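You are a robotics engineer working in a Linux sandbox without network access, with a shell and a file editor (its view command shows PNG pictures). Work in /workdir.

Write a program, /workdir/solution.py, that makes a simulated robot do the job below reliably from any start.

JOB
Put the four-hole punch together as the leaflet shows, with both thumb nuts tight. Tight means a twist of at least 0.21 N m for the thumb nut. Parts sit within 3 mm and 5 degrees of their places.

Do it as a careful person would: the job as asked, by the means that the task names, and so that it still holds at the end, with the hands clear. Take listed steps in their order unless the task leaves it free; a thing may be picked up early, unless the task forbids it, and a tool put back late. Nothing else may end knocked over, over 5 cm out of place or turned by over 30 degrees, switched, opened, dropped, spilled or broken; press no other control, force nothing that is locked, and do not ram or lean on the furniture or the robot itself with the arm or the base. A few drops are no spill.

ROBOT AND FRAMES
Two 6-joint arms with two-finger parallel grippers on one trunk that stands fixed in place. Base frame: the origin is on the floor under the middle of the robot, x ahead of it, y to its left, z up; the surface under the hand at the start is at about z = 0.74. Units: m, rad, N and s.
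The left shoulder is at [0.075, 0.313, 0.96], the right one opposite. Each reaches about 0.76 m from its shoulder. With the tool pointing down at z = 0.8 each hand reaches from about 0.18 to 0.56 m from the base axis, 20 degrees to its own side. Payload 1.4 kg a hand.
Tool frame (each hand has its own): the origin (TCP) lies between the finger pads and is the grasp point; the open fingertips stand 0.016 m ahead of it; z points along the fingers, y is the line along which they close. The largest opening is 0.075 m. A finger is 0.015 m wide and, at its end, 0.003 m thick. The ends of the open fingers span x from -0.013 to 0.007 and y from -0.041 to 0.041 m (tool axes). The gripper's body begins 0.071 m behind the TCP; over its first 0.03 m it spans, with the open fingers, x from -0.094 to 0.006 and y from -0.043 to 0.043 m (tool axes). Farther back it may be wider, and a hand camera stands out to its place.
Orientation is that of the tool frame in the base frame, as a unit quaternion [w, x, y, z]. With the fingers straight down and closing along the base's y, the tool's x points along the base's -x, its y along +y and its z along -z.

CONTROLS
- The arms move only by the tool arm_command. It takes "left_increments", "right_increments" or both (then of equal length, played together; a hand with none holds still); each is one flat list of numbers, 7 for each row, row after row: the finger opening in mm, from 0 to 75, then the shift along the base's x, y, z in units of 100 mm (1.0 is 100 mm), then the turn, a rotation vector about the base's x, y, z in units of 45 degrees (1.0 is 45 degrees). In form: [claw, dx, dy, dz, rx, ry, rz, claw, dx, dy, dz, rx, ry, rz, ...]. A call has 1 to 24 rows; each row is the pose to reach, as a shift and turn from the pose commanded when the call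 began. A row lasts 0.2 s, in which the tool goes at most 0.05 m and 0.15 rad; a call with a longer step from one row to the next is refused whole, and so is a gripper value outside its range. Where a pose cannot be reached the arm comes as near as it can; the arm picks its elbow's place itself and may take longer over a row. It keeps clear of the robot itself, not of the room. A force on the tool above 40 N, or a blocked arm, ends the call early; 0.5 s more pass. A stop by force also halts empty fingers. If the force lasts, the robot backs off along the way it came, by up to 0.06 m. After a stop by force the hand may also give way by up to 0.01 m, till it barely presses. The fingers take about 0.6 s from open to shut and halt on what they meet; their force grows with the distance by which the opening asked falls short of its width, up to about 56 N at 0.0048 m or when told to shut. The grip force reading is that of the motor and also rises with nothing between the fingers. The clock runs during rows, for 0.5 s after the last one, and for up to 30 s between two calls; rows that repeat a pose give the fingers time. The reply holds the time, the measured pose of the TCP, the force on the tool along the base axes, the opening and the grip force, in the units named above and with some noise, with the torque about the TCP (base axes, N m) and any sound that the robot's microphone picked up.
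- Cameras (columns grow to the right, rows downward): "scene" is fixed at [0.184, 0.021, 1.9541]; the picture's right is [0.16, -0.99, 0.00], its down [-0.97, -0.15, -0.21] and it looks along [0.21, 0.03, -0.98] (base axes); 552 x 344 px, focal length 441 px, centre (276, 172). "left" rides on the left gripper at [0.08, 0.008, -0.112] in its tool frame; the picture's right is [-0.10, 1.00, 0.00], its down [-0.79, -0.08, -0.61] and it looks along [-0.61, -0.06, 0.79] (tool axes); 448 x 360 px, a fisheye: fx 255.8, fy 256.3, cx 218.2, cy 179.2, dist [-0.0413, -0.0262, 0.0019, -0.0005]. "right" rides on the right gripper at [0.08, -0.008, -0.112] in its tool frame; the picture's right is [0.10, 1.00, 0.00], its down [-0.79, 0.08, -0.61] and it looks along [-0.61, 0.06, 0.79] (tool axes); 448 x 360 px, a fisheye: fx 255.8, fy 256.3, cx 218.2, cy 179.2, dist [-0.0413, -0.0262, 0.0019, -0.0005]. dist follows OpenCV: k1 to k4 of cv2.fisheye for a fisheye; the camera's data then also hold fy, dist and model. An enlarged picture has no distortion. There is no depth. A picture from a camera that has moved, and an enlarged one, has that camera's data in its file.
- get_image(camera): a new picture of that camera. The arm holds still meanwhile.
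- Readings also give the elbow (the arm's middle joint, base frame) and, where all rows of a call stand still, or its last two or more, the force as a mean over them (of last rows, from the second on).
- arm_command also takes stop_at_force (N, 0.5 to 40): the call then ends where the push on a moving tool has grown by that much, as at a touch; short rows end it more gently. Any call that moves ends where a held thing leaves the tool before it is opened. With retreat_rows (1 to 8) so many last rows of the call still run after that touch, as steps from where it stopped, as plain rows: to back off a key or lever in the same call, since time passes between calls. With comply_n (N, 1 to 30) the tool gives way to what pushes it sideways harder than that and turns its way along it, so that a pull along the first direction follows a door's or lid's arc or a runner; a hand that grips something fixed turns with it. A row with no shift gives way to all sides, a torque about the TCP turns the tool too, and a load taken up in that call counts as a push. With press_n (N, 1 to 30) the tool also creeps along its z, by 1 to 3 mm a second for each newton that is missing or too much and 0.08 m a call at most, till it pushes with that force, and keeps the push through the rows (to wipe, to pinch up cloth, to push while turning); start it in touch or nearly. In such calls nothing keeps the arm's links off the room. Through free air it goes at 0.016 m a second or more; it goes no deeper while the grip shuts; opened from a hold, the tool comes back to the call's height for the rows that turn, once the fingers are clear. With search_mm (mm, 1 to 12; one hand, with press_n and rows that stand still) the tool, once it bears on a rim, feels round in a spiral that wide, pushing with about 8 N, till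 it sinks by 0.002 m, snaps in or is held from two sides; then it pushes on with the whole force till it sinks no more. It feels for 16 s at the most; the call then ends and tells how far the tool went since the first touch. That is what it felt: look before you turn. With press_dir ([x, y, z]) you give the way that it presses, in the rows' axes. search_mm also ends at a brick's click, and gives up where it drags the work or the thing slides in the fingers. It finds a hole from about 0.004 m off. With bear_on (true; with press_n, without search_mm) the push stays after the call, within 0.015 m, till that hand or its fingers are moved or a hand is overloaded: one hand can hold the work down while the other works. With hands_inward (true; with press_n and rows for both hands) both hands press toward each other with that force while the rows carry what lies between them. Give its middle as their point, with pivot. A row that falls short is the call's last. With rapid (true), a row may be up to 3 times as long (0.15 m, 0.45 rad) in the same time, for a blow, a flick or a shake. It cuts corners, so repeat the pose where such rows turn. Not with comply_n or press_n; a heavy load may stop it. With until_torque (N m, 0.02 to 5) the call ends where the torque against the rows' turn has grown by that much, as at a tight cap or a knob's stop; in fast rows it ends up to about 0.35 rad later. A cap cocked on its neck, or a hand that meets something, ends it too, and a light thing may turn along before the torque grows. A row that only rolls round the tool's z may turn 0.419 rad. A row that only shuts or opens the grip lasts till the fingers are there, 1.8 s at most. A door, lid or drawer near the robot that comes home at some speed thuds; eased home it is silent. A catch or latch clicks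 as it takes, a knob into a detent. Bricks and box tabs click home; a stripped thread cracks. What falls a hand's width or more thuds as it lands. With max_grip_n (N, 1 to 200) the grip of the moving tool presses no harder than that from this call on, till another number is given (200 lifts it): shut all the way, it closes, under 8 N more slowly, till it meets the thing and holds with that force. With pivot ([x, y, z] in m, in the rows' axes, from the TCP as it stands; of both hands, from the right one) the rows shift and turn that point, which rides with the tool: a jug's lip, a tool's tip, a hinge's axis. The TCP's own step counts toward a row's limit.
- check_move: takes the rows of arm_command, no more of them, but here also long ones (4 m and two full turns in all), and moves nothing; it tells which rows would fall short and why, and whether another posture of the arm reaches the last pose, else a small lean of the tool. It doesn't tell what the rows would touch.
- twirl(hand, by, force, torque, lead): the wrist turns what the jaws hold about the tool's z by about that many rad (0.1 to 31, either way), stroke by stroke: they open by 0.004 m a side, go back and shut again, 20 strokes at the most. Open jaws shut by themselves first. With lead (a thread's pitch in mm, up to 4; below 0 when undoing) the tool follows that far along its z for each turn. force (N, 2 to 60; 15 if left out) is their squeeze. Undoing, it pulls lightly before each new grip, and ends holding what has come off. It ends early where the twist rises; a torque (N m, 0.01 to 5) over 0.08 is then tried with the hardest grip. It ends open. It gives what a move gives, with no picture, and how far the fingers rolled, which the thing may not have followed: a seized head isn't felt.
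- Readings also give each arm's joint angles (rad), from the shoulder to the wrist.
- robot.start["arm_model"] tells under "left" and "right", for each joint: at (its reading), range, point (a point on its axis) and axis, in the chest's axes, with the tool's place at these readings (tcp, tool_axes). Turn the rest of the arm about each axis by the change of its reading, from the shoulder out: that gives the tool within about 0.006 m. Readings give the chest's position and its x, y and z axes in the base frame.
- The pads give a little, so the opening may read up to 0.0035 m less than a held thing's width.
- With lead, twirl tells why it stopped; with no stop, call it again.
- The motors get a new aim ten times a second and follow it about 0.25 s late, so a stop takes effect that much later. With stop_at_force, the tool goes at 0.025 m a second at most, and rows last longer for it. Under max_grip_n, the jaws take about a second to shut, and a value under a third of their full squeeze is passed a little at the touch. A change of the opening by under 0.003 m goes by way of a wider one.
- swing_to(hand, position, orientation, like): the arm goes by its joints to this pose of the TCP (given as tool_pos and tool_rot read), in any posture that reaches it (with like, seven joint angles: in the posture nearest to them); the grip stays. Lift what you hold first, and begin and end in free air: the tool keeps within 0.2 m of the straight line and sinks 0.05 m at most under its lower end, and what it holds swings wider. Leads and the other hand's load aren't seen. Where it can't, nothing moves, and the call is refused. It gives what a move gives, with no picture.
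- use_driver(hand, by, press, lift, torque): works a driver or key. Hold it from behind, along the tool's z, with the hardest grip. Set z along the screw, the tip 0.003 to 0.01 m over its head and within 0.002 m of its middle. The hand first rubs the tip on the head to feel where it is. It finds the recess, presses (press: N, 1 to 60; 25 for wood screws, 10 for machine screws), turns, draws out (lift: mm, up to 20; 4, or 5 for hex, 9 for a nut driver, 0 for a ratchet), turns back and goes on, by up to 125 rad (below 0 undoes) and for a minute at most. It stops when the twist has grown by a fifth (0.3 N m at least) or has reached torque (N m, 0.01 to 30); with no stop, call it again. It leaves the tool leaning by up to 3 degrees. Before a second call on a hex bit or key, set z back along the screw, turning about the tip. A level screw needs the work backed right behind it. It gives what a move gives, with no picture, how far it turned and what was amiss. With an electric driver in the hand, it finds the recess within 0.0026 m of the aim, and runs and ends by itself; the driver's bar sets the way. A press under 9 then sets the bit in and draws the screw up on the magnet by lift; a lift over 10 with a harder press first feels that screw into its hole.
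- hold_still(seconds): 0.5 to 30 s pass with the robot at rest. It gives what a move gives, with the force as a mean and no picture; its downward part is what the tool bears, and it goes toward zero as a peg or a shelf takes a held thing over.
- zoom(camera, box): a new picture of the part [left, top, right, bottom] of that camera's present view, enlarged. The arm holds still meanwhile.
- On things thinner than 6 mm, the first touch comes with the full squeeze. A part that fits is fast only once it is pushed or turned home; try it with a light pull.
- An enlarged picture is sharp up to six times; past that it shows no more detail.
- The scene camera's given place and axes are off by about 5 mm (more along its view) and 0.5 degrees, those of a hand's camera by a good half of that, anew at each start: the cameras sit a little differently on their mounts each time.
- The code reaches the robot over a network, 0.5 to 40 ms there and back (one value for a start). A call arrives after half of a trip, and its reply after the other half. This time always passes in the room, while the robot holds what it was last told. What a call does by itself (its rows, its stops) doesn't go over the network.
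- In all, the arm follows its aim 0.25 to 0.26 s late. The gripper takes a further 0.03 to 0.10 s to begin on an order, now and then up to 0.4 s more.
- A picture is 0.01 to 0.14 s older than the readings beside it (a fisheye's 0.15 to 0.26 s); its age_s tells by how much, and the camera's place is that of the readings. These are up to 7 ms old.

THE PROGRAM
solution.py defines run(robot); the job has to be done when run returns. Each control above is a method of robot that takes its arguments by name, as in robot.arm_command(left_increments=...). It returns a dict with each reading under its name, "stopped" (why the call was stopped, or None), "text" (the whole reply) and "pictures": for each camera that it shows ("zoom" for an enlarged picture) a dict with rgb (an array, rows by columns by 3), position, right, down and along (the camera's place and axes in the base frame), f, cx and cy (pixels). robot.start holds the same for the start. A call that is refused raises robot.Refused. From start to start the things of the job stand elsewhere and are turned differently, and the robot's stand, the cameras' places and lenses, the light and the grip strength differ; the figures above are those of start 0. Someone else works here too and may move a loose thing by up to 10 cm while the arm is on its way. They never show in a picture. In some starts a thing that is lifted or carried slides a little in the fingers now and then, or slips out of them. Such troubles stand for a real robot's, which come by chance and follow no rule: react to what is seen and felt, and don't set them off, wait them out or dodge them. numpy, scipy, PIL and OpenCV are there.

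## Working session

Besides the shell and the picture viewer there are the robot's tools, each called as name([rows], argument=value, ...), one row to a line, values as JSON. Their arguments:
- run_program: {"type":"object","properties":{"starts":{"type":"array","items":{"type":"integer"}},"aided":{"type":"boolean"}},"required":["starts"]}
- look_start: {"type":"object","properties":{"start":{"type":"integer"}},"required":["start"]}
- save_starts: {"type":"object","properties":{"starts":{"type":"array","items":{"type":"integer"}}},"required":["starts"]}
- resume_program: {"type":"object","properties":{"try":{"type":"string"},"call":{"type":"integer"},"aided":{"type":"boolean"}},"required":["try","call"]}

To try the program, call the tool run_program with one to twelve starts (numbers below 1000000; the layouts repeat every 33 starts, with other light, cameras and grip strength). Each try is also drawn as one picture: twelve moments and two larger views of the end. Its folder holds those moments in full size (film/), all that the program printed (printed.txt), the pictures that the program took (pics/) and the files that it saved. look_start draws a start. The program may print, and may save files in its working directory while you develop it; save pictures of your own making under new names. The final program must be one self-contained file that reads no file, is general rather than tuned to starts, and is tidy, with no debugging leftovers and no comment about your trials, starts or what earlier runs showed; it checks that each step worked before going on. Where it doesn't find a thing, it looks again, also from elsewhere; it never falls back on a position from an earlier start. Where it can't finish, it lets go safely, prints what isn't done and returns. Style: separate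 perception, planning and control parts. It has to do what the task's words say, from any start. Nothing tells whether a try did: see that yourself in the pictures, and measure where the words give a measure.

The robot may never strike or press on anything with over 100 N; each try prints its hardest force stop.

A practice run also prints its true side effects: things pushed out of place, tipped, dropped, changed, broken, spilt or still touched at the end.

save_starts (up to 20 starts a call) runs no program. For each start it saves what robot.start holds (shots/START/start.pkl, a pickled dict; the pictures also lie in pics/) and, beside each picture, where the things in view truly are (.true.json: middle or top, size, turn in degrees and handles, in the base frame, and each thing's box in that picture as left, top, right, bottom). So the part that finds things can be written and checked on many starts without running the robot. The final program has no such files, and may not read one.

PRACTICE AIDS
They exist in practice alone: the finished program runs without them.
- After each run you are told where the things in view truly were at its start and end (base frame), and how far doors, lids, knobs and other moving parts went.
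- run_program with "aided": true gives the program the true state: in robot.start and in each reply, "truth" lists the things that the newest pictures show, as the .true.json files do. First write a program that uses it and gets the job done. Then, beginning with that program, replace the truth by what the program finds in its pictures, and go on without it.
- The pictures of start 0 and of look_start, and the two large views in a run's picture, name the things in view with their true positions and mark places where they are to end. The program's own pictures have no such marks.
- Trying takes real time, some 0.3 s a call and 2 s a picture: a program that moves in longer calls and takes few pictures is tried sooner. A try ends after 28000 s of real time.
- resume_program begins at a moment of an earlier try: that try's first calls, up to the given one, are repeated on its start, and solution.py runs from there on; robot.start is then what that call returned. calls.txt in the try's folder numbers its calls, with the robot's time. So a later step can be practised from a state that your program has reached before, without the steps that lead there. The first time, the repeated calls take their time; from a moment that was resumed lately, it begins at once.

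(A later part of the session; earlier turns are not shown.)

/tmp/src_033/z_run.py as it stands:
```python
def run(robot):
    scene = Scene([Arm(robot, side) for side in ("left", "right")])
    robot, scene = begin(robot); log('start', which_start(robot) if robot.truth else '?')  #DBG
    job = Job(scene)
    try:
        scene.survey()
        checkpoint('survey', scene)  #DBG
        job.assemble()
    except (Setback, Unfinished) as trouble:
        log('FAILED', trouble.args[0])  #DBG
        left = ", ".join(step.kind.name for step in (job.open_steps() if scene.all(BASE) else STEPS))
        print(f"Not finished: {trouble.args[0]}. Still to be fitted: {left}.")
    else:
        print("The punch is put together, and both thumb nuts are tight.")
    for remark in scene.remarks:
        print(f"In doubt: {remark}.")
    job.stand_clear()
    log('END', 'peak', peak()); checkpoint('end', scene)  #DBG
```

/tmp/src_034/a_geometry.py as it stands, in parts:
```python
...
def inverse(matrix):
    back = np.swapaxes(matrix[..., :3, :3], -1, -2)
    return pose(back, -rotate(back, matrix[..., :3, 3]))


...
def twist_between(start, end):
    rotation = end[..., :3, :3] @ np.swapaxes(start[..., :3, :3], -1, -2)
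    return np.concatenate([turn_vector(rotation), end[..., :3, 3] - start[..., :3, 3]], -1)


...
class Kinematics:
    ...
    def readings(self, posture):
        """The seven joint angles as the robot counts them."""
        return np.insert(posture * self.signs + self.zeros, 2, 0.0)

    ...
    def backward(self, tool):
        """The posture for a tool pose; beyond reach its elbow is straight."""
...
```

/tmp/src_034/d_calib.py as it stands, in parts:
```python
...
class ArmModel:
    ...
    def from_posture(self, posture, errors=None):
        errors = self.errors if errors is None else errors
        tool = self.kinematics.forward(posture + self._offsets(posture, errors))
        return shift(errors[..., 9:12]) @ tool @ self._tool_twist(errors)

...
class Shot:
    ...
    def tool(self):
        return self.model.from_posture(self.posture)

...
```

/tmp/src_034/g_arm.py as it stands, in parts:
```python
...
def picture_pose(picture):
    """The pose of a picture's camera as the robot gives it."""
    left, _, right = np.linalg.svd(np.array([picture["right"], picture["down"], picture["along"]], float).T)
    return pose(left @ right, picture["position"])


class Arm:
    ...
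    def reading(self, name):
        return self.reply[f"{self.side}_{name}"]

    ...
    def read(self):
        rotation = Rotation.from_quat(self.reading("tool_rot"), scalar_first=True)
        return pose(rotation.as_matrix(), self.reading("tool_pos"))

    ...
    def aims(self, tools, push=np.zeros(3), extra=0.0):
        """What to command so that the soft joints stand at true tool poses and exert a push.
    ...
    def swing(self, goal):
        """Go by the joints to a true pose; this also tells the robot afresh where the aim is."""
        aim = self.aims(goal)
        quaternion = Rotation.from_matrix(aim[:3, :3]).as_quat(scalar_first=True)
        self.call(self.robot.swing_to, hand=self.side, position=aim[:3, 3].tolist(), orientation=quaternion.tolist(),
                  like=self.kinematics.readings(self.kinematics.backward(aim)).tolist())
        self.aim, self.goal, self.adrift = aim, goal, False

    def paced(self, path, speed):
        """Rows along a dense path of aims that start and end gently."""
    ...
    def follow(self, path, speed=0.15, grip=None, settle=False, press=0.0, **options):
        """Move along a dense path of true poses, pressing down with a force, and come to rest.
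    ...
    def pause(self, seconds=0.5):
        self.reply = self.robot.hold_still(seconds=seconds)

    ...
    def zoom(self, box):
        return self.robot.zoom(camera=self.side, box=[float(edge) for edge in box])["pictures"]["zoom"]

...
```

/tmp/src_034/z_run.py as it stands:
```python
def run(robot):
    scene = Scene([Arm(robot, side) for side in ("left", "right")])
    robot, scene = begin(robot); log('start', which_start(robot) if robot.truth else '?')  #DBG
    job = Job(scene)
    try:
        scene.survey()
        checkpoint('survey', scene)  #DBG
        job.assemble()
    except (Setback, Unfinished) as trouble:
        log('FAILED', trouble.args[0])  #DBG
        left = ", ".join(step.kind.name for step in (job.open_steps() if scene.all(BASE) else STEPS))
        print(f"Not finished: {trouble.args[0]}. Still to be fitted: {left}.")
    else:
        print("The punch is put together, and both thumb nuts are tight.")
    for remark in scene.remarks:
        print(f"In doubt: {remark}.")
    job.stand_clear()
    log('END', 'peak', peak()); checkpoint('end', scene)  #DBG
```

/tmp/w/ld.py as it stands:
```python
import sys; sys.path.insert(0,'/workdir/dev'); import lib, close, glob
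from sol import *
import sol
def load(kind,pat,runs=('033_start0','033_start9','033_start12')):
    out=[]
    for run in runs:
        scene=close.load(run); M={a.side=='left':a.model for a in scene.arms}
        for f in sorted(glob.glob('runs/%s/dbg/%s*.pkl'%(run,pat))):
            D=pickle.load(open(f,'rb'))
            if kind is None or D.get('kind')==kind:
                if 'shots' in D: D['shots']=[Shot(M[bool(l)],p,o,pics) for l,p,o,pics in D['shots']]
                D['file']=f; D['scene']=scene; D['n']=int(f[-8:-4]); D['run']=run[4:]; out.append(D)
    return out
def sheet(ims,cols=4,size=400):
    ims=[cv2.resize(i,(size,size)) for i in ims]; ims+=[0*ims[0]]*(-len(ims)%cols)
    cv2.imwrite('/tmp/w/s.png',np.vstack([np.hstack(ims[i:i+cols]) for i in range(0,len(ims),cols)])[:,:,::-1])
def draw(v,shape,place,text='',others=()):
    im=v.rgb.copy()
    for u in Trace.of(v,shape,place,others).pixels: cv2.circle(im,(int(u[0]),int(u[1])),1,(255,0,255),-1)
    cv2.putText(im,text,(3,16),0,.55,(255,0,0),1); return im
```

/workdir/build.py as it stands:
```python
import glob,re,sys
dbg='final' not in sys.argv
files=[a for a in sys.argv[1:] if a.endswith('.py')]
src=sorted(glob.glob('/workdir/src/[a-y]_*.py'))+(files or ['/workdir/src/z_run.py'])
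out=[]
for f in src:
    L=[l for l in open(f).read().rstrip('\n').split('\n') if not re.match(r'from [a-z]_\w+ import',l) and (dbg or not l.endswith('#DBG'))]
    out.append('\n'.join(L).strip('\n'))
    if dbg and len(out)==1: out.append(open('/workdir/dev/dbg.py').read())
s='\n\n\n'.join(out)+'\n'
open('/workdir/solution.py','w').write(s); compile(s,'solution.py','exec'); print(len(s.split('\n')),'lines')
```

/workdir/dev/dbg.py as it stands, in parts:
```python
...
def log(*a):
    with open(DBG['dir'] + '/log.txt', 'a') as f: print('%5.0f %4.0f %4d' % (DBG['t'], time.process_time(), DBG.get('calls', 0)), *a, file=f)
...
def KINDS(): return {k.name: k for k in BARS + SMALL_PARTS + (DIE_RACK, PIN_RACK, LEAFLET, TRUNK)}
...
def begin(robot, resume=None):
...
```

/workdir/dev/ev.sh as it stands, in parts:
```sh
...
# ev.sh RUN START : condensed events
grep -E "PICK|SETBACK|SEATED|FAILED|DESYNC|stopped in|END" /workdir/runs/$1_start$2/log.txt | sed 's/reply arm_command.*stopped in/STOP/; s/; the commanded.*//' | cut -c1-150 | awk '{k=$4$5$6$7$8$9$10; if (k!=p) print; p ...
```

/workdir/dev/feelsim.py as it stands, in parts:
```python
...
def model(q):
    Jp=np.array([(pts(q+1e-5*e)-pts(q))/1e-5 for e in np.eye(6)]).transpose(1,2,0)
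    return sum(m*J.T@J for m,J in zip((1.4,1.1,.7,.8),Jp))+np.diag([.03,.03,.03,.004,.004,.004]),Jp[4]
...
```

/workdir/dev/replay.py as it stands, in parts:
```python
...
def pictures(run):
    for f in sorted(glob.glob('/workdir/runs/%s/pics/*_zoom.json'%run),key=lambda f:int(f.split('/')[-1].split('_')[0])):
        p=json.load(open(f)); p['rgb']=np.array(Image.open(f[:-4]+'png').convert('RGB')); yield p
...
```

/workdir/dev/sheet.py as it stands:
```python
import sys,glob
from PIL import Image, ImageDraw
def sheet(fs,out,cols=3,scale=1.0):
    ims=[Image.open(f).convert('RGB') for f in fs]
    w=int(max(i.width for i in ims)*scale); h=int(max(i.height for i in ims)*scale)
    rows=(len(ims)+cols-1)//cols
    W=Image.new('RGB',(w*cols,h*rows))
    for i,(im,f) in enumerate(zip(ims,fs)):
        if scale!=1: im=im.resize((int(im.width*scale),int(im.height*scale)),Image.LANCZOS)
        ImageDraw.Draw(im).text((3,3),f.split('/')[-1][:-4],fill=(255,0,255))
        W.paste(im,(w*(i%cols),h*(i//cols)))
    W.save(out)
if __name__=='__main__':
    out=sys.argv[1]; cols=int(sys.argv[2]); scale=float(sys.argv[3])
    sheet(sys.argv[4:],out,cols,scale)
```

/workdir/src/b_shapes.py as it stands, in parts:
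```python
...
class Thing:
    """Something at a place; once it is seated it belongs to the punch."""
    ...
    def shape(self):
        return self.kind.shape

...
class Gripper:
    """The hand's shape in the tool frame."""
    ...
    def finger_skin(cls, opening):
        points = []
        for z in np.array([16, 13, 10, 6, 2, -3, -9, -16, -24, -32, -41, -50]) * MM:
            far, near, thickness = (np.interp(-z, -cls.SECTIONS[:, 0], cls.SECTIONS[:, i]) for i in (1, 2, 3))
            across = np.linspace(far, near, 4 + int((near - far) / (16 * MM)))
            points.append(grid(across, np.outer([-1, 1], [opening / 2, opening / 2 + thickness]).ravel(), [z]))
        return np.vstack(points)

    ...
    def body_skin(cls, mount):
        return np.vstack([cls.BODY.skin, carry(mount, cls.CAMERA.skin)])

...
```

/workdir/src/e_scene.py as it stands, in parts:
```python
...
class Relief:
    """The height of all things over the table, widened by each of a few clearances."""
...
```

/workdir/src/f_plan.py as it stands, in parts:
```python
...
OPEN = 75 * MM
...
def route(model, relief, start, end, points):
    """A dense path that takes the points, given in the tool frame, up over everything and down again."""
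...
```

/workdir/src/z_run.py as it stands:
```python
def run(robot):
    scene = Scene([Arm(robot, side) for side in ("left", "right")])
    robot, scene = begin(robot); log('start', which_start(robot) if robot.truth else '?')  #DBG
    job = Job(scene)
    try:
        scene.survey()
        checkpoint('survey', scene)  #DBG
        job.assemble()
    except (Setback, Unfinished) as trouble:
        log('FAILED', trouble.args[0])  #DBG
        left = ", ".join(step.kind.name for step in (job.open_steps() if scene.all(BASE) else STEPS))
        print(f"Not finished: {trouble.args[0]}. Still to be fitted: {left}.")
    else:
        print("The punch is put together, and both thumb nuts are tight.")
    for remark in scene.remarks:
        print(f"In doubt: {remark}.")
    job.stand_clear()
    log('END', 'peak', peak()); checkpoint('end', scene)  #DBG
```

View /tmp/w/a.png

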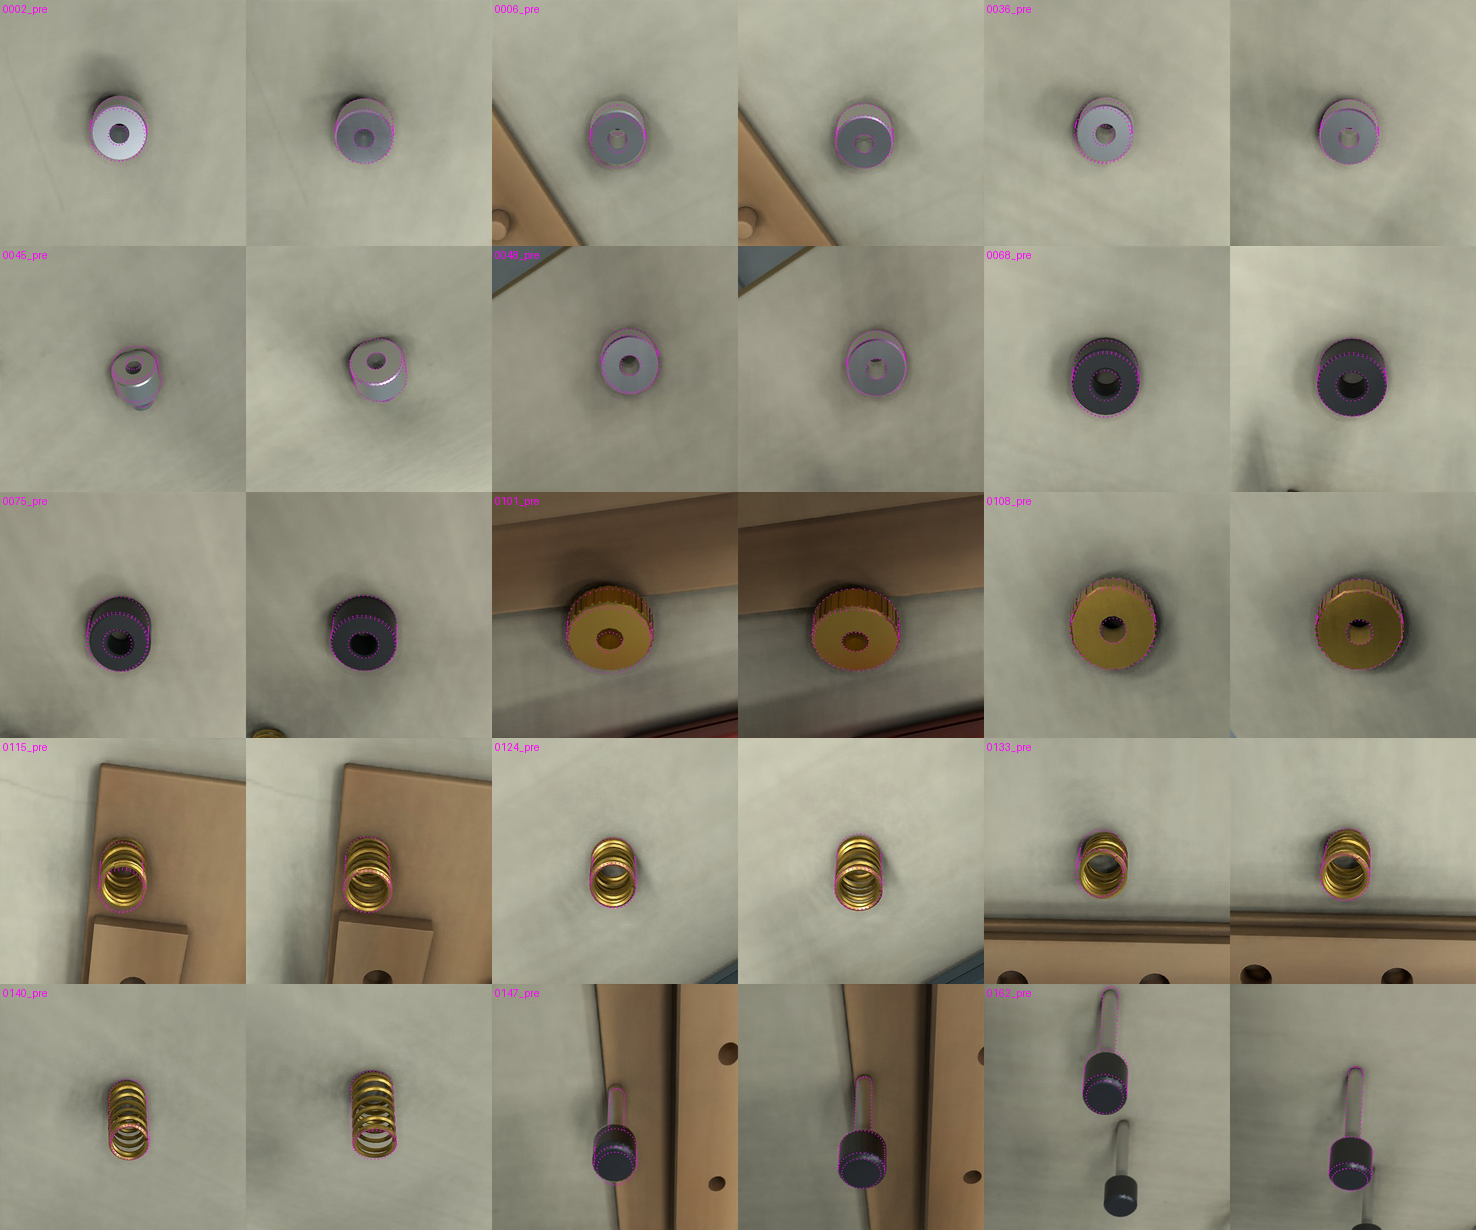

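```bash
cd /workdir; sed -n 95,197p src/a_geometry.py; sed -n 1,75p src/d_calib.py
```

```text
def yaw_of(matrix):
    return np.arctan2(matrix[..., 1, 0], matrix[..., 0, 0])


def tool_rotation(yaw, pitch):
    """Fingers down and closing level; with a pitch their tips point toward the yaw."""
    return about(2, yaw) @ about(1, -np.asarray(pitch, float)) @ FINGERS_DOWN


def unit(vector):
    return vector / (np.linalg.norm(vector, axis=-1, keepdims=True) + 1e-12)


def rotation_onto(start, end):
    """The least rotation that takes one unit vector to another."""
    axis = np.cross(start, end)
    sine = np.linalg.norm(axis, axis=-1, keepdims=True)
    axis = np.where(sine > 1e-9, unit(axis), [1.0, 0.0, 0.0])
    return turn(axis * np.arctan2(sine, np.sum(start * end, -1, keepdims=True)))


def angle_between(a, b):
    return np.arccos(np.clip(np.sum(unit(a) * unit(b), -1), -1, 1))


def wrap(angle):
    return (angle + np.pi) % (2 * np.pi) - np.pi


def grid(*axes):
    """All combinations of the values, one in each row."""
    return np.stack(np.meshgrid(*axes, indexing="ij"), -1).reshape(-1, len(axes))


class Kinematics:
    """Closed-form kinematics of one arm.

    A posture is (azimuth, shoulder, elbow, wrist pitch, wrist swing, roll), the
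    same for both arms, with the elbow at zero when it is straight.
    """

    JOINTS = [0, 1, 3, 4, 5, 6]
    # An arm that is straighter than this shakes.
    LEAST_ELBOW = 0.32

    def __init__(self, model, chest):
        at, limits, points, axes = (np.array(model[key], float)[self.JOINTS]
                                    for key in ("at", "range", "point", "axis"))
        tool_axes = np.array(model["tool_axes"], float).T
        outward = unit(np.cross(axes[1], UP))
        links = np.diff(points, axis=0) @ np.array([outward, UP]).T
        self.shoulder = np.r_[points[0, :2], points[1, 2]] + chest
        self.offset = links[0, 0]
        self.upper, self.fore = np.linalg.norm(links[1:3], axis=1)
        self.bend = at[1] + at[2] - np.arctan2(*links[2])
        pitch = at[1:4].sum()
        self.drop = links[3] @ [np.sin(pitch), np.cos(pitch)]
        wrist = points[3] + self.drop * (np.sin(pitch) * outward + np.cos(pitch) * UP)
        self.tool = tool_axes.T @ (np.array(model["tcp"]) - wrist)
        self.signs = np.sign([axes[0, 2], 1, 1, 1, axes[4] @ outward, -axes[5] @ tool_axes[:, 2]])
        self.zeros = np.array([0, 0, self.bend, 0, np.pi / 2, 0])
        self.low, self.high = np.sort((limits.T - self.zeros) * self.signs, axis=0)

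    def readings(self, posture):
        """The seven joint angles as the robot counts them."""
        return np.insert(posture * self.signs + self.zeros, 2, 0.0)

    def allowed(self, posture):
        """The nearest posture that keeps the joints off their ends and the elbow bent."""
        short = np.maximum(self.LEAST_ELBOW - posture[..., 2:3], 0)
        return (posture + short * [0, -0.49, 1, -0.51, 0, 0]).clip(self.low + 0.005, self.high - 0.005)

    def forward(self, posture):
        azimuth, lean, elbow, wrist, swing, roll = np.moveaxis(posture, -1, 0)
        pitch = lean + elbow + self.bend + wrist
        links = ((self.upper, lean), (self.fore, lean + elbow), (self.drop, pitch))
        out = self.offset + sum(length * np.sin(angle) for length, angle in links)
        up = sum(length * np.cos(angle) for length, angle in links)
        rotation = (about(2, azimuth) @ about(1, pitch - np.pi) @ about(0, swing)
                    @ about(2, roll) @ FINGERS_DOWN)
        centre = self.shoulder + np.stack([out * np.cos(azimuth), out * np.sin(azimuth), up], -1)
        return pose(rotation, centre + rotation @ self.tool)

    def jacobian(self, posture):
        """The tool's turn and shift for each radian of each joint, one joint in each row."""
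        posture = posture[..., None, :]
        return twist_between(self.forward(posture), self.forward(posture + 1e-5 * np.eye(6))) / 1e-5

    def backward(self, tool):
        """The posture for a tool pose; beyond reach its elbow is straight."""
        x, y, z = np.moveaxis(tool[..., :3, 3] - tool[..., :3, :3] @ self.tool - self.shoulder, -1, 0)
        azimuth = np.arctan2(y, x)
        hand = about(2, -azimuth) @ tool[..., :3, :3] @ FINGERS_DOWN
        pitch = np.pi + np.arctan2(hand[..., 0, 2], hand[..., 2, 2])
        swing = np.arcsin(np.clip(-hand[..., 1, 2], -1, 1))
        roll = np.arctan2(hand[..., 1, 0], hand[..., 1, 1])
        out = np.hypot(x, y) - self.offset - self.drop * np.sin(pitch)
        up = z - self.drop * np.cos(pitch)
        cosine = (out ** 2 + up ** 2 - self.upper ** 2 - self.fore ** 2) / (2 * self.upper * self.fore)
        elbow = np.arccos(np.clip(cosine, -1, 1))
        lean = np.arctan2(out, up) - np.arctan2(self.fore * np.sin(elbow),
                                                self.upper + self.fore * np.cos(elbow))
        return np.stack([azimuth, lean, elbow, pitch - lean - elbow - self.bend, swing, roll], -1)
from c_vision import *  #DBG


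# =============================================================================
# Perception: where the hands truly are
# =============================================================================

class ArmModel:
    """Maps the tool pose that an arm reads to the true one, and back.

    The errors are six joint offsets, the sag of the three pitch joints with reach,
    a shift of the whole arm, and a small twist of the tool.  The mount is the pose
    of the hand's camera in the tool frame, table the table's colour in its pictures, and
    failures the tool poses at which something went wrong.
    """

    USUAL = np.r_[[0] * 6, 0.024, 0.012, 0.012, [0] * 9]
    SPREAD = np.r_[0.008, 0.012, 0.012, 0.07, 0.035, 0.045, [0.012] * 3, [0.03] * 3, [0.006] * 3, [0.0015] * 3]

    def __init__(self, kinematics, mount):
        self.kinematics = kinematics
        self.mount = mount
        self.errors = self.USUAL.copy()
        self.table = None
        self.failures = []

    def miss_in_middle(self, errors):
        """How far off the position reads in the middle of the arm's range, where it is nearly true."""
        middle = pose(FINGERS_DOWN, [0.42, 0.6 * self.kinematics.shoulder[1], 0.85])
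        return self.from_posture(self.kinematics.backward(middle), errors)[..., :3, 3] - middle[:3, 3]

    def _offsets(self, posture, errors):
        pitch = posture[..., 1:4].sum(-1) + self.kinematics.bend
        wrist = 0.15 * np.sin(pitch)
        elbow = wrist + self.kinematics.fore * np.sin(posture[..., 1] + posture[..., 2])
        shoulder = elbow + self.kinematics.upper * np.sin(posture[..., 1])
        levers = np.stack([0 * wrist, shoulder - 0.45, elbow - 0.3, wrist - 0.04, 0 * wrist, 0 * wrist], -1)
        return errors[..., :6] + levers * errors[..., 5:11]

    @staticmethod
    def _tool_twist(errors):
        return pose(turn(errors[..., 12:15]), errors[..., 15:18])

    def from_posture(self, posture, errors=None):
        errors = self.errors if errors is None else errors
        tool = self.kinematics.forward(posture + self._offsets(posture, errors))
        return shift(errors[..., 9:12]) @ tool @ self._tool_twist(errors)

    def true(self, read):
        return self.from_posture(self.kinematics.backward(read))

    def posture(self, true):
        """The posture to command for a true tool pose."""
        bent = self.kinematics.backward(shift(-self.errors[9:12]) @ true @ inverse(self._tool_twist(self.errors)))
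        return bent - self._offsets(bent - self.errors[:6], self.errors)


@dataclass
class Shot:
    """Enlarged pictures taken by a hand's camera in one posture."""

    model: ArmModel
    posture: np.ndarray
    opening: float
    pictures: list

    @property
    def tool(self):
        return self.model.from_posture(self.posture)

    @cached_property
    def _views(self):
        hand = Gripper.finger_pieces(self.opening) + Gripper.BODY.pieces[:1]
        return [View(picture, self.model.mount, hand=hand) for picture in self.pictures]
```

```bash
cd /workdir; cat > /tmp/w/age.py <<'E'
exec(open('/tmp/w/ld.py').read())
np.set_printoptions(precision=3,suppress=True,linewidth=200)
for s in (7,6,2):
    run='035_start%d'%s
    for tag in ('survey','end'):
        D=pickle.load(open('runs/%s/dbg/ck_%s.pkl'%(run,tag),'rb')); sc=close.load(run)
        for a,d in zip(sc.arms,D['arms']):
            a.reply=d[-1]
            print(s,tag,a.side,np.array(a.reading('joint angles'))-a.kinematics.readings(a.kinematics.backward(a.read)))
for D in load(None,'pre',['035_start7']):
    if D['n'] in (2,13,22,26,28,43,162):
        for sh in D['shots']:
            p=picture_pose(sh.pictures[0]); m=sh.tool@sh.model.mount
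            print(D['n'],'cam',p[:3,3],'model-given',twist_between(p,m), 'thing',D['place'][:3,3])
E
OMP_NUM_THREADS=1 python3 /tmp/w/age.py; awk 'NR>=354 && NR<=361 || NR>=411 && NR<=417 || NR>=203 && NR<=208' runs/035_start7/calls.txt | cut -c1-200
```

```text
7 survey left [ 0.001  0.     0.     0.002 -0.001  0.001  0.001]
7 survey right [-0.    -0.002  0.     0.001 -0.002 -0.    -0.001]
7 end left [ 0.     0.001  0.    -0.     0.    -0.    -0.001]
7 end right [0.    0.001 0.    0.001 0.    0.001 0.001]
6 survey left [-0.001 -0.001  0.     0.    -0.001 -0.001 -0.002]
6 survey right [ 0.001 -0.001  0.    -0.001  0.001  0.    -0.002]
6 end left [ 0.     0.     0.    -0.001  0.     0.     0.001]
6 end right [ 0.    -0.001  0.     0.002 -0.002 -0.001 -0.002]
2 survey left [0.001 0.001 0.    0.001 0.    0.    0.001]
2 survey right [-0.001 -0.001  0.    -0.    -0.    -0.001 -0.002]
2 end left [-0.     0.001  0.    -0.     0.    -0.002 -0.001]
2 end right [-0.001  0.     0.    -0.001  0.     0.002 -0.001]
2 cam [0.396 0.484 0.976] model-given [-0.083  0.069  0.035  0.02  -0.011 -0.004] thing [0.402 0.55  0.74 ]
2 cam [0.396 0.486 0.923] model-given [-0.083  0.069  0.035  0.02  -0.011 -0.004] thing [0.402 0.55  0.74 ]
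13 cam [0.58  0.14  0.986] model-given [-0.003  0.111  0.034  0.017 -0.    -0.014] thing [0.596 0.218 0.74 ]
13 cam [0.576 0.14  0.913] model-given [-0.001  0.111  0.035  0.016 -0.    -0.013] thing [0.596 0.218 0.74 ]
22 cam [0.493 0.102 0.925] model-given [ 0.026  0.116  0.024  0.01   0.001 -0.009] thing [0.616 0.044 0.74 ]
22 cam [0.494 0.1   0.868] model-given [ 0.026  0.116  0.024  0.01   0.001 -0.009] thing [0.616 0.044 0.74 ]
26 cam [0.517 0.456 0.925] model-given [-0.06   0.105  0.024  0.011 -0.011 -0.01 ] thing [0.654 0.462 0.739]
26 cam [0.518 0.457 0.867] model-given [-0.06   0.105  0.024  0.011 -0.012 -0.009] thing [0.654 0.462 0.739]
28 cam [0.55  0.161 0.936] model-given [ 0.025  0.127  0.024  0.007  0.    -0.012] thing [0.617 0.05  0.739]
28 cam [0.554 0.16  0.866] model-given [ 0.027  0.126  0.026  0.006  0.    -0.011] thing [0.617 0.05  0.739]
43 cam [0.541 0.381 0.925] model-given [-0.048  0.097  0.025  0.012 -0.008 -0.009] thing [0.652 0.462 0.74 ]
43 cam [0.549 0.384 0.867] model-given [-0.048  0.097  0.025  0.012 -0.008 -0.009] thing [0.652 0.462 0.74 ]
162 cam [ 0.527 -0.344  0.938] model-given [-0.015 -0.048 -0.006  0.001 -0.003 -0.002] thing [ 0.659 -0.342  0.74 ]
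162 cam [ 0.528 -0.345  0.884] model-given [-0.015 -0.048 -0.006  0.001 -0.003 -0.002] thing [ 0.659 -0.342  0.74 ]
203 203.4 s zoom
204 208.1 s arm_command
205 208.1 s zoom
206 209.9 s arm_command
207 209.9 s zoom
208 216.0 s arm_command
354 382.1 s zoom
355 382.1 s zoom
356 388.6 s arm_command
357 393.0 s arm_command
358 393.0 s zoom
359 394.7 s arm_command
360 394.7 s zoom
361 396.3 s arm_command
411 428.2 s zoom
412 428.2 s zoom
413 433.2 s arm_command
414 433.2 s zoom
415 435.0 s arm_command
416 435.0 s zoom
417 440.4 s arm_command
```

```bash
cd /workdir; cat > /tmp/w/rt.py <<'E'
exec(open('/tmp/w/ld.py').read())
np.set_printoptions(precision=2,suppress=True,linewidth=200)
run='035_start7'
L=load(None,'pre',[run]); R=load(None,'ref',[run])
D=pickle.load(open('runs/%s/dbg/ck_survey.pkl'%run,'rb'))
sc=L[0]['scene']; things=[Thing(KINDS()[n],p,s) for n,p,s in D['things']]
for n in (13,22,43):
    P=[d for d in L if d['n']==n][0]; Q=[d for d in R if d['n']<n][-1]
    arm=sc.arms[0]; m=arm.model
    a,b=Q['shots'][0].tool,P['shots'][0].tool
    arm.goal=a; arm.trim=np.zeros(6); arm.burden=0; arm.aim=arm.aims(a)
    pts=np.vstack([Gripper.finger_skin(OPEN), Gripper.body_skin(m.mount)])
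    path=route(m,Relief(things),a,b,pts)
    rows=arm.paced(arm.aims(path),0.22)
    print(n); print(np.c_[arm.kinematics.backward(rows), rows[:,:3,3]])
E
OMP_NUM_THREADS=1 python3 /tmp/w/rt.py
```

```text
13
[[-0.45  0.24  2.05 -0.15  0.29  0.32  0.44  0.15  0.85]
 [-0.43  0.25  1.94 -0.02  0.27  0.39  0.45  0.15  0.87]
 [-0.4   0.32  1.81  0.09  0.25  0.49  0.47  0.15  0.87]
 [-0.37  0.38  1.69  0.19  0.23  0.59  0.49  0.15  0.87]
 [-0.34  0.45  1.56  0.3   0.21  0.7   0.51  0.15  0.87]
 [-0.32  0.51  1.44  0.4   0.19  0.8   0.52  0.15  0.87]
 [-0.29  0.57  1.33  0.49  0.18  0.9   0.53  0.15  0.87]
 [-0.26  0.64  1.23  0.56  0.16  0.99  0.55  0.16  0.87]
 [-0.24  0.71  1.13  0.64  0.14  1.09  0.56  0.16  0.86]
 [-0.21  0.77  1.03  0.72  0.12  1.19  0.57  0.17  0.86]
 [-0.18  0.83  0.92  0.82  0.1   1.28  0.58  0.18  0.86]
 [-0.16  0.88  0.81  0.92  0.08  1.38  0.59  0.19  0.86]
 [-0.13  0.93  0.7   1.02  0.06  1.47  0.59  0.2   0.87]
 [-0.11  0.98  0.59  1.12  0.05  1.57  0.6   0.21  0.87]
 [-0.08  1.03  0.48  1.22  0.03  1.66  0.6   0.22  0.87]
 [-0.07  1.06  0.42  1.27  0.02  1.7   0.6   0.22  0.88]]
22
[[-0.61  0.61  1.39  0.47  0.42  0.84  0.47  0.06  0.84]
 [-0.59  0.68  1.24  0.51  0.36  0.7   0.49  0.05  0.85]
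 [-0.56  0.76  1.11  0.54  0.29  0.57  0.52  0.04  0.85]
 [-0.54  0.83  0.97  0.58  0.23  0.44  0.54  0.04  0.86]
 [-0.51  0.89  0.82  0.63  0.17  0.31  0.56  0.04  0.86]
 [-0.49  0.96  0.68  0.67  0.11  0.18  0.58  0.04  0.87]
 [-0.46  1.02  0.55  0.72  0.06  0.06  0.6   0.04  0.88]
 [-0.45  1.05  0.48  0.74  0.03 -0.    0.61  0.04  0.88]]
43
[[-0.79  0.77  1.17  0.53  0.63  1.02  0.47 -0.02  0.84]
 [-0.7   0.8   1.09  0.56  0.6   0.98  0.5   0.01  0.85]
 [-0.61  0.83  1.03  0.58  0.57  0.93  0.53  0.04  0.85]
 [-0.53  0.86  0.96  0.61  0.54  0.89  0.56  0.07  0.85]
 [-0.44  0.89  0.9   0.63  0.52  0.85  0.58  0.11  0.85]
 [-0.36  0.92  0.84  0.65  0.49  0.8   0.6   0.15  0.85]
 [-0.28  0.94  0.77  0.68  0.46  0.76  0.62  0.19  0.86]
 [-0.19  0.97  0.71  0.71  0.44  0.72  0.63  0.23  0.86]
 [-0.11  0.99  0.64  0.74  0.41  0.68  0.64  0.27  0.86]
 [-0.04  1.02  0.58  0.77  0.39  0.64  0.65  0.32  0.87]
 [ 0.04  1.04  0.52  0.8   0.36  0.6   0.65  0.36  0.87]
 [ 0.12  1.07  0.46  0.83  0.34  0.56  0.65  0.4   0.88]
 [ 0.2   1.09  0.39  0.85  0.31  0.52  0.64  0.45  0.88]
 [ 0.24  1.1   0.36  0.87  0.3   0.5   0.64  0.47  0.88]]
```

```bash
cd /workdir; cat > exp/shake.py <<'E'
def run(robot):
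    robot, scene = begin(robot)
    np.set_printoptions(precision=0, suppress=True, linewidth=200)
    arm = scene.arms[0]; k = arm.kinematics
    scene.arms[1].swing(scene.arms[1].rest)
    A = np.array([-0.1, 0.5, 1.3, 0.55, 0.2, 0.8])
    for e, speed in ((0.33, .22), (0.42, .22), (0.52, .22), (0.65, .22), (0.42, .1), (0.8, .22)):
        B = np.array([0.29, 1.03 + (0.4 - e) * 0.49, e, 0.78 + (0.4 - e) * 0.51, -0.03, -0.1])
        arm.swing(arm.model.from_posture(A))
        arm.follow(arm.model.from_posture(A + np.linspace(0, 1, 50)[1:, None] * (B - A)), speed)
        aim = k.backward(arm.aim); ims = []; log('== e', e, speed, 'z %.3f' % arm.goal[2, 3])
        for i in range(4):
            if i: arm.pause(0.5)
            p = arm.zoom([120, 40, 320, 240]); ims.append(np.float32(cv2.cvtColor(p['rgb'], cv2.COLOR_RGB2GRAY)))
            log('  read-aim', (k.backward(arm.read) - aim) * 1e3, 'pic', (k.backward(picture_pose(p) @ inverse(arm.given_mount)) - aim) * 1e3, 'age %.2f' % p['age_s'])
        w = cv2.createHanningWindow(ims[0].shape[::-1], cv2.CV_32F)
        log('  image shifts mrad', [np.array(cv2.phaseCorrelate(im.copy(), ims[-1].copy(), w)[0]) / p['f'] * 1e3 for im in ims[:-1]])
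E
python3 build.py exp/shake.py
```

```text
3189 lines
```

run_program(starts=[7,6,17,2])

```text
start 7: the program ran to its end; ended at 43 s after 55 calls; force stops 0; side effects: none; picture: runs/036_start7/film.png
truly, at the start (base frame, m): punch base middle [0.486, 0.045, 0.773], turned -83.0 degrees; punch die middle [0.595, 0.223, 0.748], turned -70.0 degrees; return spring middle [0.511, 0.542, 0.753], turned 135.0 degrees; punch pin middle [0.762, -0.244, 0.764], turned 107.0 degrees; punch die middle [0.616, 0.051, 0.748], turned -55.0 degrees; return spring middle [0.369, 0.151, 0.753], turned 57.0 degrees; punch pin middle [0.717, -0.323, 0.764], turned -98.0 degrees; punch die middle [0.651, 0.466, 0.748], turned 56.0 degrees; return spring middle [0.388, 0.381, 0.759], turned -149.0 degrees; punch pin middle [0.66, -0.336, 0.764], turned -76.0 degrees; punch die middle [0.401, 0.552, 0.748], turned 179.0 degrees; return spring middle [0.503, 0.347, 0.753], turned -125.0 degrees; punch pin middle [0.399, -0.399, 0.77], turned 74.0 degrees; spacer collar middle [0.306, 0.378, 0.746], turned 159.0 degrees; spacer collar middle [0.305, 0.115, 0.746], turned -9.0 degrees; paper bed middle [0.485, 0.287, 0.749], turned 1.0 degrees
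truly, at the end (base frame, m): punch base middle [0.486, 0.045, 0.773], turned -83.0 degrees; punch die middle [0.595, 0.223, 0.748], turned -70.0 degrees; return spring middle [0.511, 0.542, 0.753], turned 135.0 degrees; punch pin middle [0.762, -0.244, 0.764], turned 107.0 degrees; punch die middle [0.616, 0.051, 0.748], turned -55.0 degrees; return spring middle [0.369, 0.151, 0.753], turned 57.0 degrees; punch pin middle [0.717, -0.323, 0.764], turned -98.0 degrees; punch die middle [0.651, 0.466, 0.748], turned 56.0 degrees; return spring middle [0.388, 0.381, 0.759], turned -149.0 degrees; punch pin middle [0.66, -0.336, 0.764], turned -76.0 degrees; punch die middle [0.401, 0.552, 0.748], turned 179.0 degrees; return spring middle [0.503, 0.347, 0.753], turned -125.0 degrees; punch pin middle [0.399, -0.399, 0.77], turned 74.0 degrees; spacer collar middle [0.306, 0.378, 0.746], turned 159.0 degrees; spacer collar middle [0.305, 0.115, 0.746], turned -9.0 degrees; paper bed middle [0.485, 0.287, 0.749], turned 1.0 degrees

start 6: the program ran to its end; ended at 45 s after 55 calls; force stops 0; side effects: none; picture: runs/036_start6/film.png
truly, at the start (base frame, m): punch base middle [0.454, 0.027, 0.773], turned 81.0 degrees; punch die middle [0.394, 0.427, 0.748], turned -32.0 degrees; return spring middle [0.564, 0.274, 0.753], turned 70.0 degrees; punch pin middle [0.437, -0.548, 0.764], turned -51.0 degrees; punch die middle [0.496, 0.429, 0.748], turned -78.0 degrees; return spring middle [0.23, 0.466, 0.753], turned -111.0 degrees; punch pin middle [0.616, -0.298, 0.764], turned -112.0 degrees; return spring middle [0.554, 0.11, 0.753], turned -176.0 degrees; punch pin middle [0.383, -0.489, 0.77], turned -119.0 degrees; punch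 die middle [0.418, 0.468, 0.748], turned -84.0 degrees; return spring middle [0.206, 0.299, 0.753], turned -108.0 degrees; punch pin middle [0.667, -0.305, 0.764], turned 12.0 degrees; spacer collar middle [0.395, 0.379, 0.746], turned -50.0 degrees; spacer collar middle [0.338, 0.424, 0.746], turned 29.0 degrees; paper bed middle [0.221, 0.003, 0.749], turned -96.0 degrees; guide bar middle [0.389, -0.259, 0.748], turned 6.0 degrees
truly, at the end (base frame, m): punch base middle [0.454, 0.027, 0.773], turned 81.0 degrees; punch die middle [0.394, 0.427, 0.748], turned -32.0 degrees; punch pin middle [0.437, -0.548, 0.764], turned -51.0 degrees; punch die middle [0.496, 0.429, 0.748], turned -78.0 degrees; return spring middle [0.23, 0.466, 0.753], turned -111.0 degrees; punch pin middle [0.616, -0.298, 0.764], turned -112.0 degrees; return spring middle [0.554, 0.11, 0.753], turned -176.0 degrees; punch pin middle [0.383, -0.489, 0.77], turned -119.0 degrees; punch die middle [0.418, 0.468, 0.748], turned -84.0 degrees; return spring middle [0.206, 0.299, 0.753], turned -108.0 degrees; punch pin middle [0.667, -0.305, 0.764], turned 12.0 degrees; spacer collar middle [0.395, 0.379, 0.746], turned -50.0 degrees; spacer collar middle [0.338, 0.424, 0.746], turned 29.0 degrees; paper bed middle [0.221, 0.003, 0.749], turned -96.0 degrees; guide bar middle [0.389, -0.259, 0.748], turned 6.0 degrees; press bar middle [0.318, -0.367, 0.751], turned -2.0 degrees

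start 17: the program ran to its end; ended at 43 s after 55 calls; force stops 0; side effects: none; picture: runs/036_start17/film.png
truly, at the start (base frame, m): punch base middle [0.346, 0.054, 0.773], turned -98.0 degrees; punch die middle [0.612, 0.347, 0.748], turned -118.0 degrees; return spring middle [0.483, 0.345, 0.753], turned -110.0 degrees; punch pin middle [0.352, -0.377, 0.77], turned -126.0 degrees; punch die middle [0.319, 0.535, 0.748], turned -172.0 degrees; return spring middle [0.485, 0.557, 0.753], turned -133.0 degrees; punch pin middle [0.477, -0.324, 0.77], turned -175.0 degrees; punch die middle [0.458, 0.095, 0.748], turned 65.0 degrees; return spring middle [0.597, 0.134, 0.753], turned -17.0 degrees; punch pin middle [0.316, -0.436, 0.764], turned -106.0 degrees; punch die middle [0.605, 0.094, 0.748], turned -39.0 degrees; return spring middle [0.319, 0.483, 0.753], turned -151.0 degrees; punch pin middle [0.55, -0.404, 0.764], turned -60.0 degrees; spacer collar middle [0.785, 0.346, 0.746], turned -164.0 degrees; spacer collar middle [0.713, 0.364, 0.746], turned -26.0 degrees; paper bed middle [0.452, 0.289, 0.749], turned 0.0 degrees
truly, at the end (base frame, m): punch base middle [0.346, 0.054, 0.773], turned -98.0 degrees; punch die middle [0.612, 0.347, 0.748], turned -118.0 degrees; return spring middle [0.483, 0.345, 0.753], turned -110.0 degrees; punch pin middle [0.352, -0.377, 0.77], turned -126.0 degrees; punch die middle [0.319, 0.535, 0.748], turned -172.0 degrees; return spring middle [0.485, 0.557, 0.753], turned -133.0 degrees; punch pin middle [0.477, -0.324, 0.77], turned -175.0 degrees; punch die middle [0.458, 0.095, 0.748], turned 65.0 degrees; return spring middle [0.597, 0.134, 0.753], turned -17.0 degrees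; punch pin middle [0.316, -0.436, 0.764], turned -106.0 degrees; punch die middle [0.605, 0.094, 0.748], turned -39.0 degrees; return spring middle [0.319, 0.483, 0.753], turned -151.0 degrees; punch pin middle [0.55, -0.404, 0.764], turned -60.0 degrees; spacer collar middle [0.785, 0.346, 0.746], turned -164.0 degrees; spacer collar middle [0.713, 0.364, 0.746], turned -26.0 degrees; paper bed middle [0.452, 0.289, 0.749], turned 0.0 degrees

start 2: the program ran to its end; ended at 43 s after 55 calls; force stops 0; side effects: none; picture: runs/036_start2/film.png
truly, at the start (base frame, m): punch base middle [0.448, -0.031, 0.773], turned -89.0 degrees; punch die middle [0.297, 0.164, 0.748], turned 160.0 degrees; return spring middle [0.4, 0.413, 0.753], turned -120.0 degrees; punch pin middle [0.676, -0.468, 0.764], turned 160.0 degrees; punch die middle [0.327, 0.107, 0.748], turned 92.0 degrees; return spring middle [0.368, 0.299, 0.759], turned -149.0 degrees; punch pin middle [0.238, -0.393, 0.764], turned -7.0 degrees; punch die middle [0.251, -0.031, 0.748], turned -80.0 degrees; return spring middle [0.691, 0.322, 0.753], turned 2.0 degrees; punch pin middle [0.538, -0.197, 0.764], turned -102.0 degrees; punch die middle [0.401, 0.342, 0.749], turned -178.0 degrees; return spring middle [0.306, 0.058, 0.753], turned -130.0 degrees; punch pin middle [0.646, -0.368, 0.764], turned -82.0 degrees; spacer collar middle [0.356, 0.421, 0.746], turned -91.0 degrees; spacer collar middle [0.59, 0.238, 0.746], turned 69.0 degrees; paper bed middle [0.575, 0.009, 0.749], turned -84.0 degrees
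truly, at the end (base frame, m): punch base middle [0.448, -0.031, 0.773], turned -89.0 degrees; punch die middle [0.297, 0.164, 0.748], turned 160.0 degrees; return spring middle [0.4, 0.413, 0.753], turned -120.0 degrees; punch pin middle [0.676, -0.468, 0.764], turned 160.0 degrees; punch die middle [0.327, 0.107, 0.748], turned 92.0 degrees; return spring middle [0.368, 0.299, 0.759], turned -149.0 degrees; punch pin middle [0.238, -0.393, 0.764], turned -7.0 degrees; punch die middle [0.251, -0.031, 0.748], turned -80.0 degrees; punch pin middle [0.538, -0.197, 0.764], turned -102.0 degrees; punch die middle [0.401, 0.342, 0.749], turned -178.0 degrees; return spring middle [0.306, 0.058, 0.753], turned -130.0 degrees; punch pin middle [0.646, -0.368, 0.764], turned -82.0 degrees; spacer collar middle [0.356, 0.421, 0.746], turned -91.0 degrees; spacer collar middle [0.59, 0.238, 0.746], turned 69.0 degrees; paper bed middle [0.575, 0.009, 0.749], turned -84.0 degrees; guide bar middle [0.446, -0.287, 0.748], turned -2.0 degrees
```

```bash
cd /workdir; for s in 7 17; do echo S$s; cut -c17- runs/036_start$s/log.txt | sed 's/array//g' | cut -c1-140; done; for s in 6 2; do grep -E "==|image" runs/036_start$s/log.txt | cut -c17- | sed 's/array//g' | paste - - ; done
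```

```text
S7
== e 0.33 0.22 z 0.917
  read-aim [  3. -42.  30. -44.   1.  -1.] pic [  3. -44.  36. -47.   1.   1.] age 0.19
  read-aim [  2. -29.  25. -18.   2.  -0.] pic [  2. -32.  30. -23.   2.   1.] age 0.17
  read-aim [  2. -26.  13. -17.   2.   0.] pic [  2. -32.  23. -24.   2.   1.] age 0.17
  read-aim [  2. -26.  13. -17.   2.   0.] pic [  2. -31.  21. -23.   2.   1.] age 0.18
  image shifts mrad [([-0.,  0.]), ([-0.,  0.]), ([-0., -0.])]
== e 0.42 0.22 z 0.916
  read-aim [ -0. -28.  48. -37.   4.   1.] pic [ -0. -26.  42. -34.   5.   3.] age 0.19
  read-aim [ -1. -26.  37. -27.   5.   2.] pic [ -1. -27.  37. -27.   5.   3.] age 0.17
  read-aim [ -1. -26.  36. -27.   5.   2.] pic [ -1. -27.  38. -28.   5.   3.] age 0.17
  read-aim [ -1. -25.  34. -26.   5.   2.] pic [ -1. -27.  37. -28.   5.   3.] age 0.18
  image shifts mrad [([-0.,  0.]), ([ 0., -0.]), ([-0., -0.])]
== e 0.52 0.22 z 0.914
  read-aim [ -1. -21.  51. -24.   5.   7.] pic [ -0. -25.  57. -29.   4.   8.] age 0.19
  read-aim [ -1. -24.  57. -29.   4.   7.] pic [ -0. -24.  56. -28.   4.   8.] age 0.17
  read-aim [ -1. -23.  55. -28.   4.   7.] pic [ -0. -24.  55. -28.   4.   8.] age 0.17
  read-aim [ -1. -23.  53. -27.   4.   7.] pic [ -0. -24.  55. -28.   4.   8.] age 0.18
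  image shifts mrad [([0., 0.]), ([-0., -0.]), ([-0., -0.])]
== e 0.65 0.22 z 0.911
  read-aim [-1. -4.  1.  3.  3.  4.] pic [-2. -7.  6. -1.  3.  6.] age 0.18
  read-aim [-1. -4.  1.  3.  3.  4.] pic [-2. -7.  5. -0.  3.  6.] age 0.19
  read-aim [-2. -4. -0.  4.  3.  4.] pic [-2. -7.  5. -1.  3.  6.] age 0.19
  read-aim [-2. -4. -0.  4.  3.  4.] pic [-2. -7.  5. -0.  3.  6.] age 0.19
  image shifts mrad [([ 0., -0.]), ([ 0., -0.]), ([ 0., -0.])]
== e 0.42 0.1 z 0.916
  read-aim [ -5. -12.  37. -17.   4.   5.] pic [ -3. -15.  44. -23.   0.   6.] age 0.18
  read-aim [ -5. -11.  35. -16.   3.   5.] pic [ -3. -15.  44. -23.   0.   6.] age 0.18
  read-aim [ -4. -17.  48. -26.   0.   5.] pic [ -3. -15.  44. -23.   0.   5.] age 0.19
  read-aim [ -4. -16.  46. -25.   0.   5.] pic [ -3. -15.  42. -22.   0.   6.] age 0.17
  image shifts mrad [([-0., -0.]), ([-0., -0.]), ([-0., -0.])]
== e 0.8 0.22 z 0.906
  read-aim [ -1. -11.  10. -12.   5.   1.] pic [ -0. -11.   7. -10.   4.   3.] age 0.18
  read-aim [ -1. -11.  10. -12.   5.   1.] pic [ -0. -11.   7. -10.   4.   3.] age 0.18
  read-aim [-1. -9.  6. -9.  6.  1.] pic [ -0. -11.   7. -10.   4.   3.] age 0.19
  read-aim [-1. -9.  6. -9.  5.  1.] pic [  0. -11.   7. -10.   4.   3.] age 0.16
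  image shifts mrad [([0., 0.]), ([0., 0.]), ([0., 0.])]
S17
== e 0.33 0.22 z 0.917
  read-aim [-2.  4. -8.  2. -0.  4.] pic [ -2.  11. -24.  14.   3.   4.] age 0.21
  read-aim [ -2.   6. -13.   6.  -0.   3.] pic [ -2.  11. -26.  14.   3.   4.] age 0.21
  read-aim [ -2.   6. -13.   6.  -0.   3.] pic [ -2.  11. -25.  14.   3.   4.] age 0.21
  read-aim [ -2.   6. -13.   6.  -0.   3.] pic [ -2.  11. -26.  15.   3.   4.] age 0.23
  image shifts mrad [([-0.,  0.]), ([-0., -0.]), ([-0., -0.])]
== e 0.42 0.22 z 0.916
  read-aim [ 2. -6. -0. -5.  3.  4.] pic [ 2. -7.  1. -6.  4.  5.] age 0.24
  read-aim [ 1. -6.  1. -7.  3.  4.] pic [ 2. -6.  1. -5.  4.  5.] age 0.22
  read-aim [ 2. -7.  4. -8.  3.  4.] pic [ 2. -6.  1. -5.  4.  5.] age 0.22
  read-aim [ 2. -7.  4. -8.  3.  4.] pic [ 2. -6.  0. -5.  4.  5.] age 0.24
  image shifts mrad [([-0.,  0.]), ([-0.,  0.]), ([-0.,  0.])]
== e 0.52 0.22 z 0.914
  read-aim [ -5.  12. -30.  13.   6.   7.] pic [ -5.  13. -32.  15.   8.   7.] age 0.23
  read-aim [ -5.  10. -25.   9.   6.   7.] pic [ -5.  13. -33.  15.   9.   7.] age 0.22
  read-aim [ -5.  10. -25.   9.   6.   7.] pic [ -5.  13. -32.  15.   9.   7.] age 0.21
  read-aim [ -5.  10. -25.   9.   6.   7.] pic [ -5.  13. -32.  15.   9.   7.] age 0.23
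  image shifts mrad [([0., 0.]), ([-0., -0.]), ([-0., -0.])]
== e 0.65 0.22 z 0.911
  read-aim [-2. -2.  4. -7.  3.  3.] pic [-1. -2.  1. -4.  2.  2.] age 0.24
  read-aim [-2. -1.  2. -6.  3.  3.] pic [-1. -2.  2. -4.  3.  2.] age 0.23
  read-aim [-2. -1.  2. -6.  3.  3.] pic [-1. -2.  1. -4.  2.  2.] age 0.24
  read-aim [-2. -1.  2. -6.  3.  3.] pic [-1. -2.  2. -4.  2.  2.] age 0.23
  image shifts mrad [([-0., -0.]), ([-0., -0.]), ([-0.,  0.])]
== e 0.42 0.1 z 0.916
  read-aim [-0. -5. -2. -4.  1.  2.] pic [-0. -3. -6. -2.  2.  2.] age 0.21
  read-aim [-1. -5.  1. -7.  2.  3.] pic [-1. -3. -6. -2.  3.  3.] age 0.23
  read-aim [-1. -6.  3. -8.  2.  3.] pic [-1. -2. -6. -2.  3.  3.] age 0.23
  read-aim [-1. -6.  3. -8.  2.  3.] pic [-1. -2. -7. -1.  3.  3.] age 0.22
  image shifts mrad [([ 0., -0.]), ([ 0., -0.]), ([ 0., -0.])]
== e 0.8 0.22 z 0.907
  read-aim [ -1.  -2. -12.  10.   3.   2.] pic [ -1.  -1. -15.  13.   6.   2.] age 0.22
  read-aim [ -1.  -2. -12.  10.   3.   2.] pic [ -1.  -1. -15.  13.   6.   2.] age 0.21
  read-aim [ -0.  -4. -12.  11.   2.   2.] pic [ -1.  -2. -16.  13.   6.   2.] age 0.23
  read-aim [-1. -4. -9.  9.  3.  2.] pic [ -1.  -1. -16.  13.   6.   2.] age 0.21
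  image shifts mrad [([-0., -0.]), ([-0., -0.]), ([ 0., -0.])]
== e 0.33 0.22 z 0.917	  image shifts mrad [([-0., -0.]), ([0., 0.]), ([-0.,  0.])]
== e 0.42 0.22 z 0.916	  image shifts mrad [([0., 0.]), ([-0., -0.]), ([-0.,  0.])]
== e 0.52 0.22 z 0.914	  image shifts mrad [([-0.,  0.]), ([-0.,  0.]), ([-0.,  0.])]
== e 0.65 0.22 z 0.911	  image shifts mrad [([-0., -0.]), ([-0., -0.]), ([-0.,  0.])]
== e 0.42 0.1 z 0.916	  image shifts mrad [([ 0., -0.]), ([ 0., -0.]), ([0., 0.])]
== e 0.8 0.22 z 0.907	  image shifts mrad [([-0.,  0.]), ([0., 0.]), ([0., 0.])]
== e 0.33 0.22 z 0.917	  image shifts mrad [([0., 0.]), ([0., 0.]), ([ 0., -0.])]
== e 0.42 0.22 z 0.916	  image shifts mrad [([-0., -0.]), ([-0., -0.]), ([0., 0.])]
== e 0.52 0.22 z 0.914	  image shifts mrad [([0., 0.]), ([0., 0.]), ([0., 0.])]
== e 0.65 0.22 z 0.911	  image shifts mrad [([-0., -0.]), ([-0., -0.]), ([-0., -0.])]
== e 0.42 0.1 z 0.916	  image shifts mrad [([-0.,  0.]), ([0., 0.]), ([0., 0.])]
== e 0.8 0.22 z 0.907	  image shifts mrad [([ 0., -0.]), ([-0.,  0.]), ([0., 0.])]
```

```bash
cd /workdir; ls runs/036_start7/pics | head -12; python3 dev/sheet.py /tmp/w/a.png 4 0.5 $(ls runs/036_start7/pics/*zoom*.png | head -12)
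```

```text
000_left.json
000_left.png
000_right.json
000_right.png
000_scene.json
000_scene.png
004_zoom.json
004_zoom.png
007_zoom.json
007_zoom.png
009_zoom.json
009_zoom.png
```

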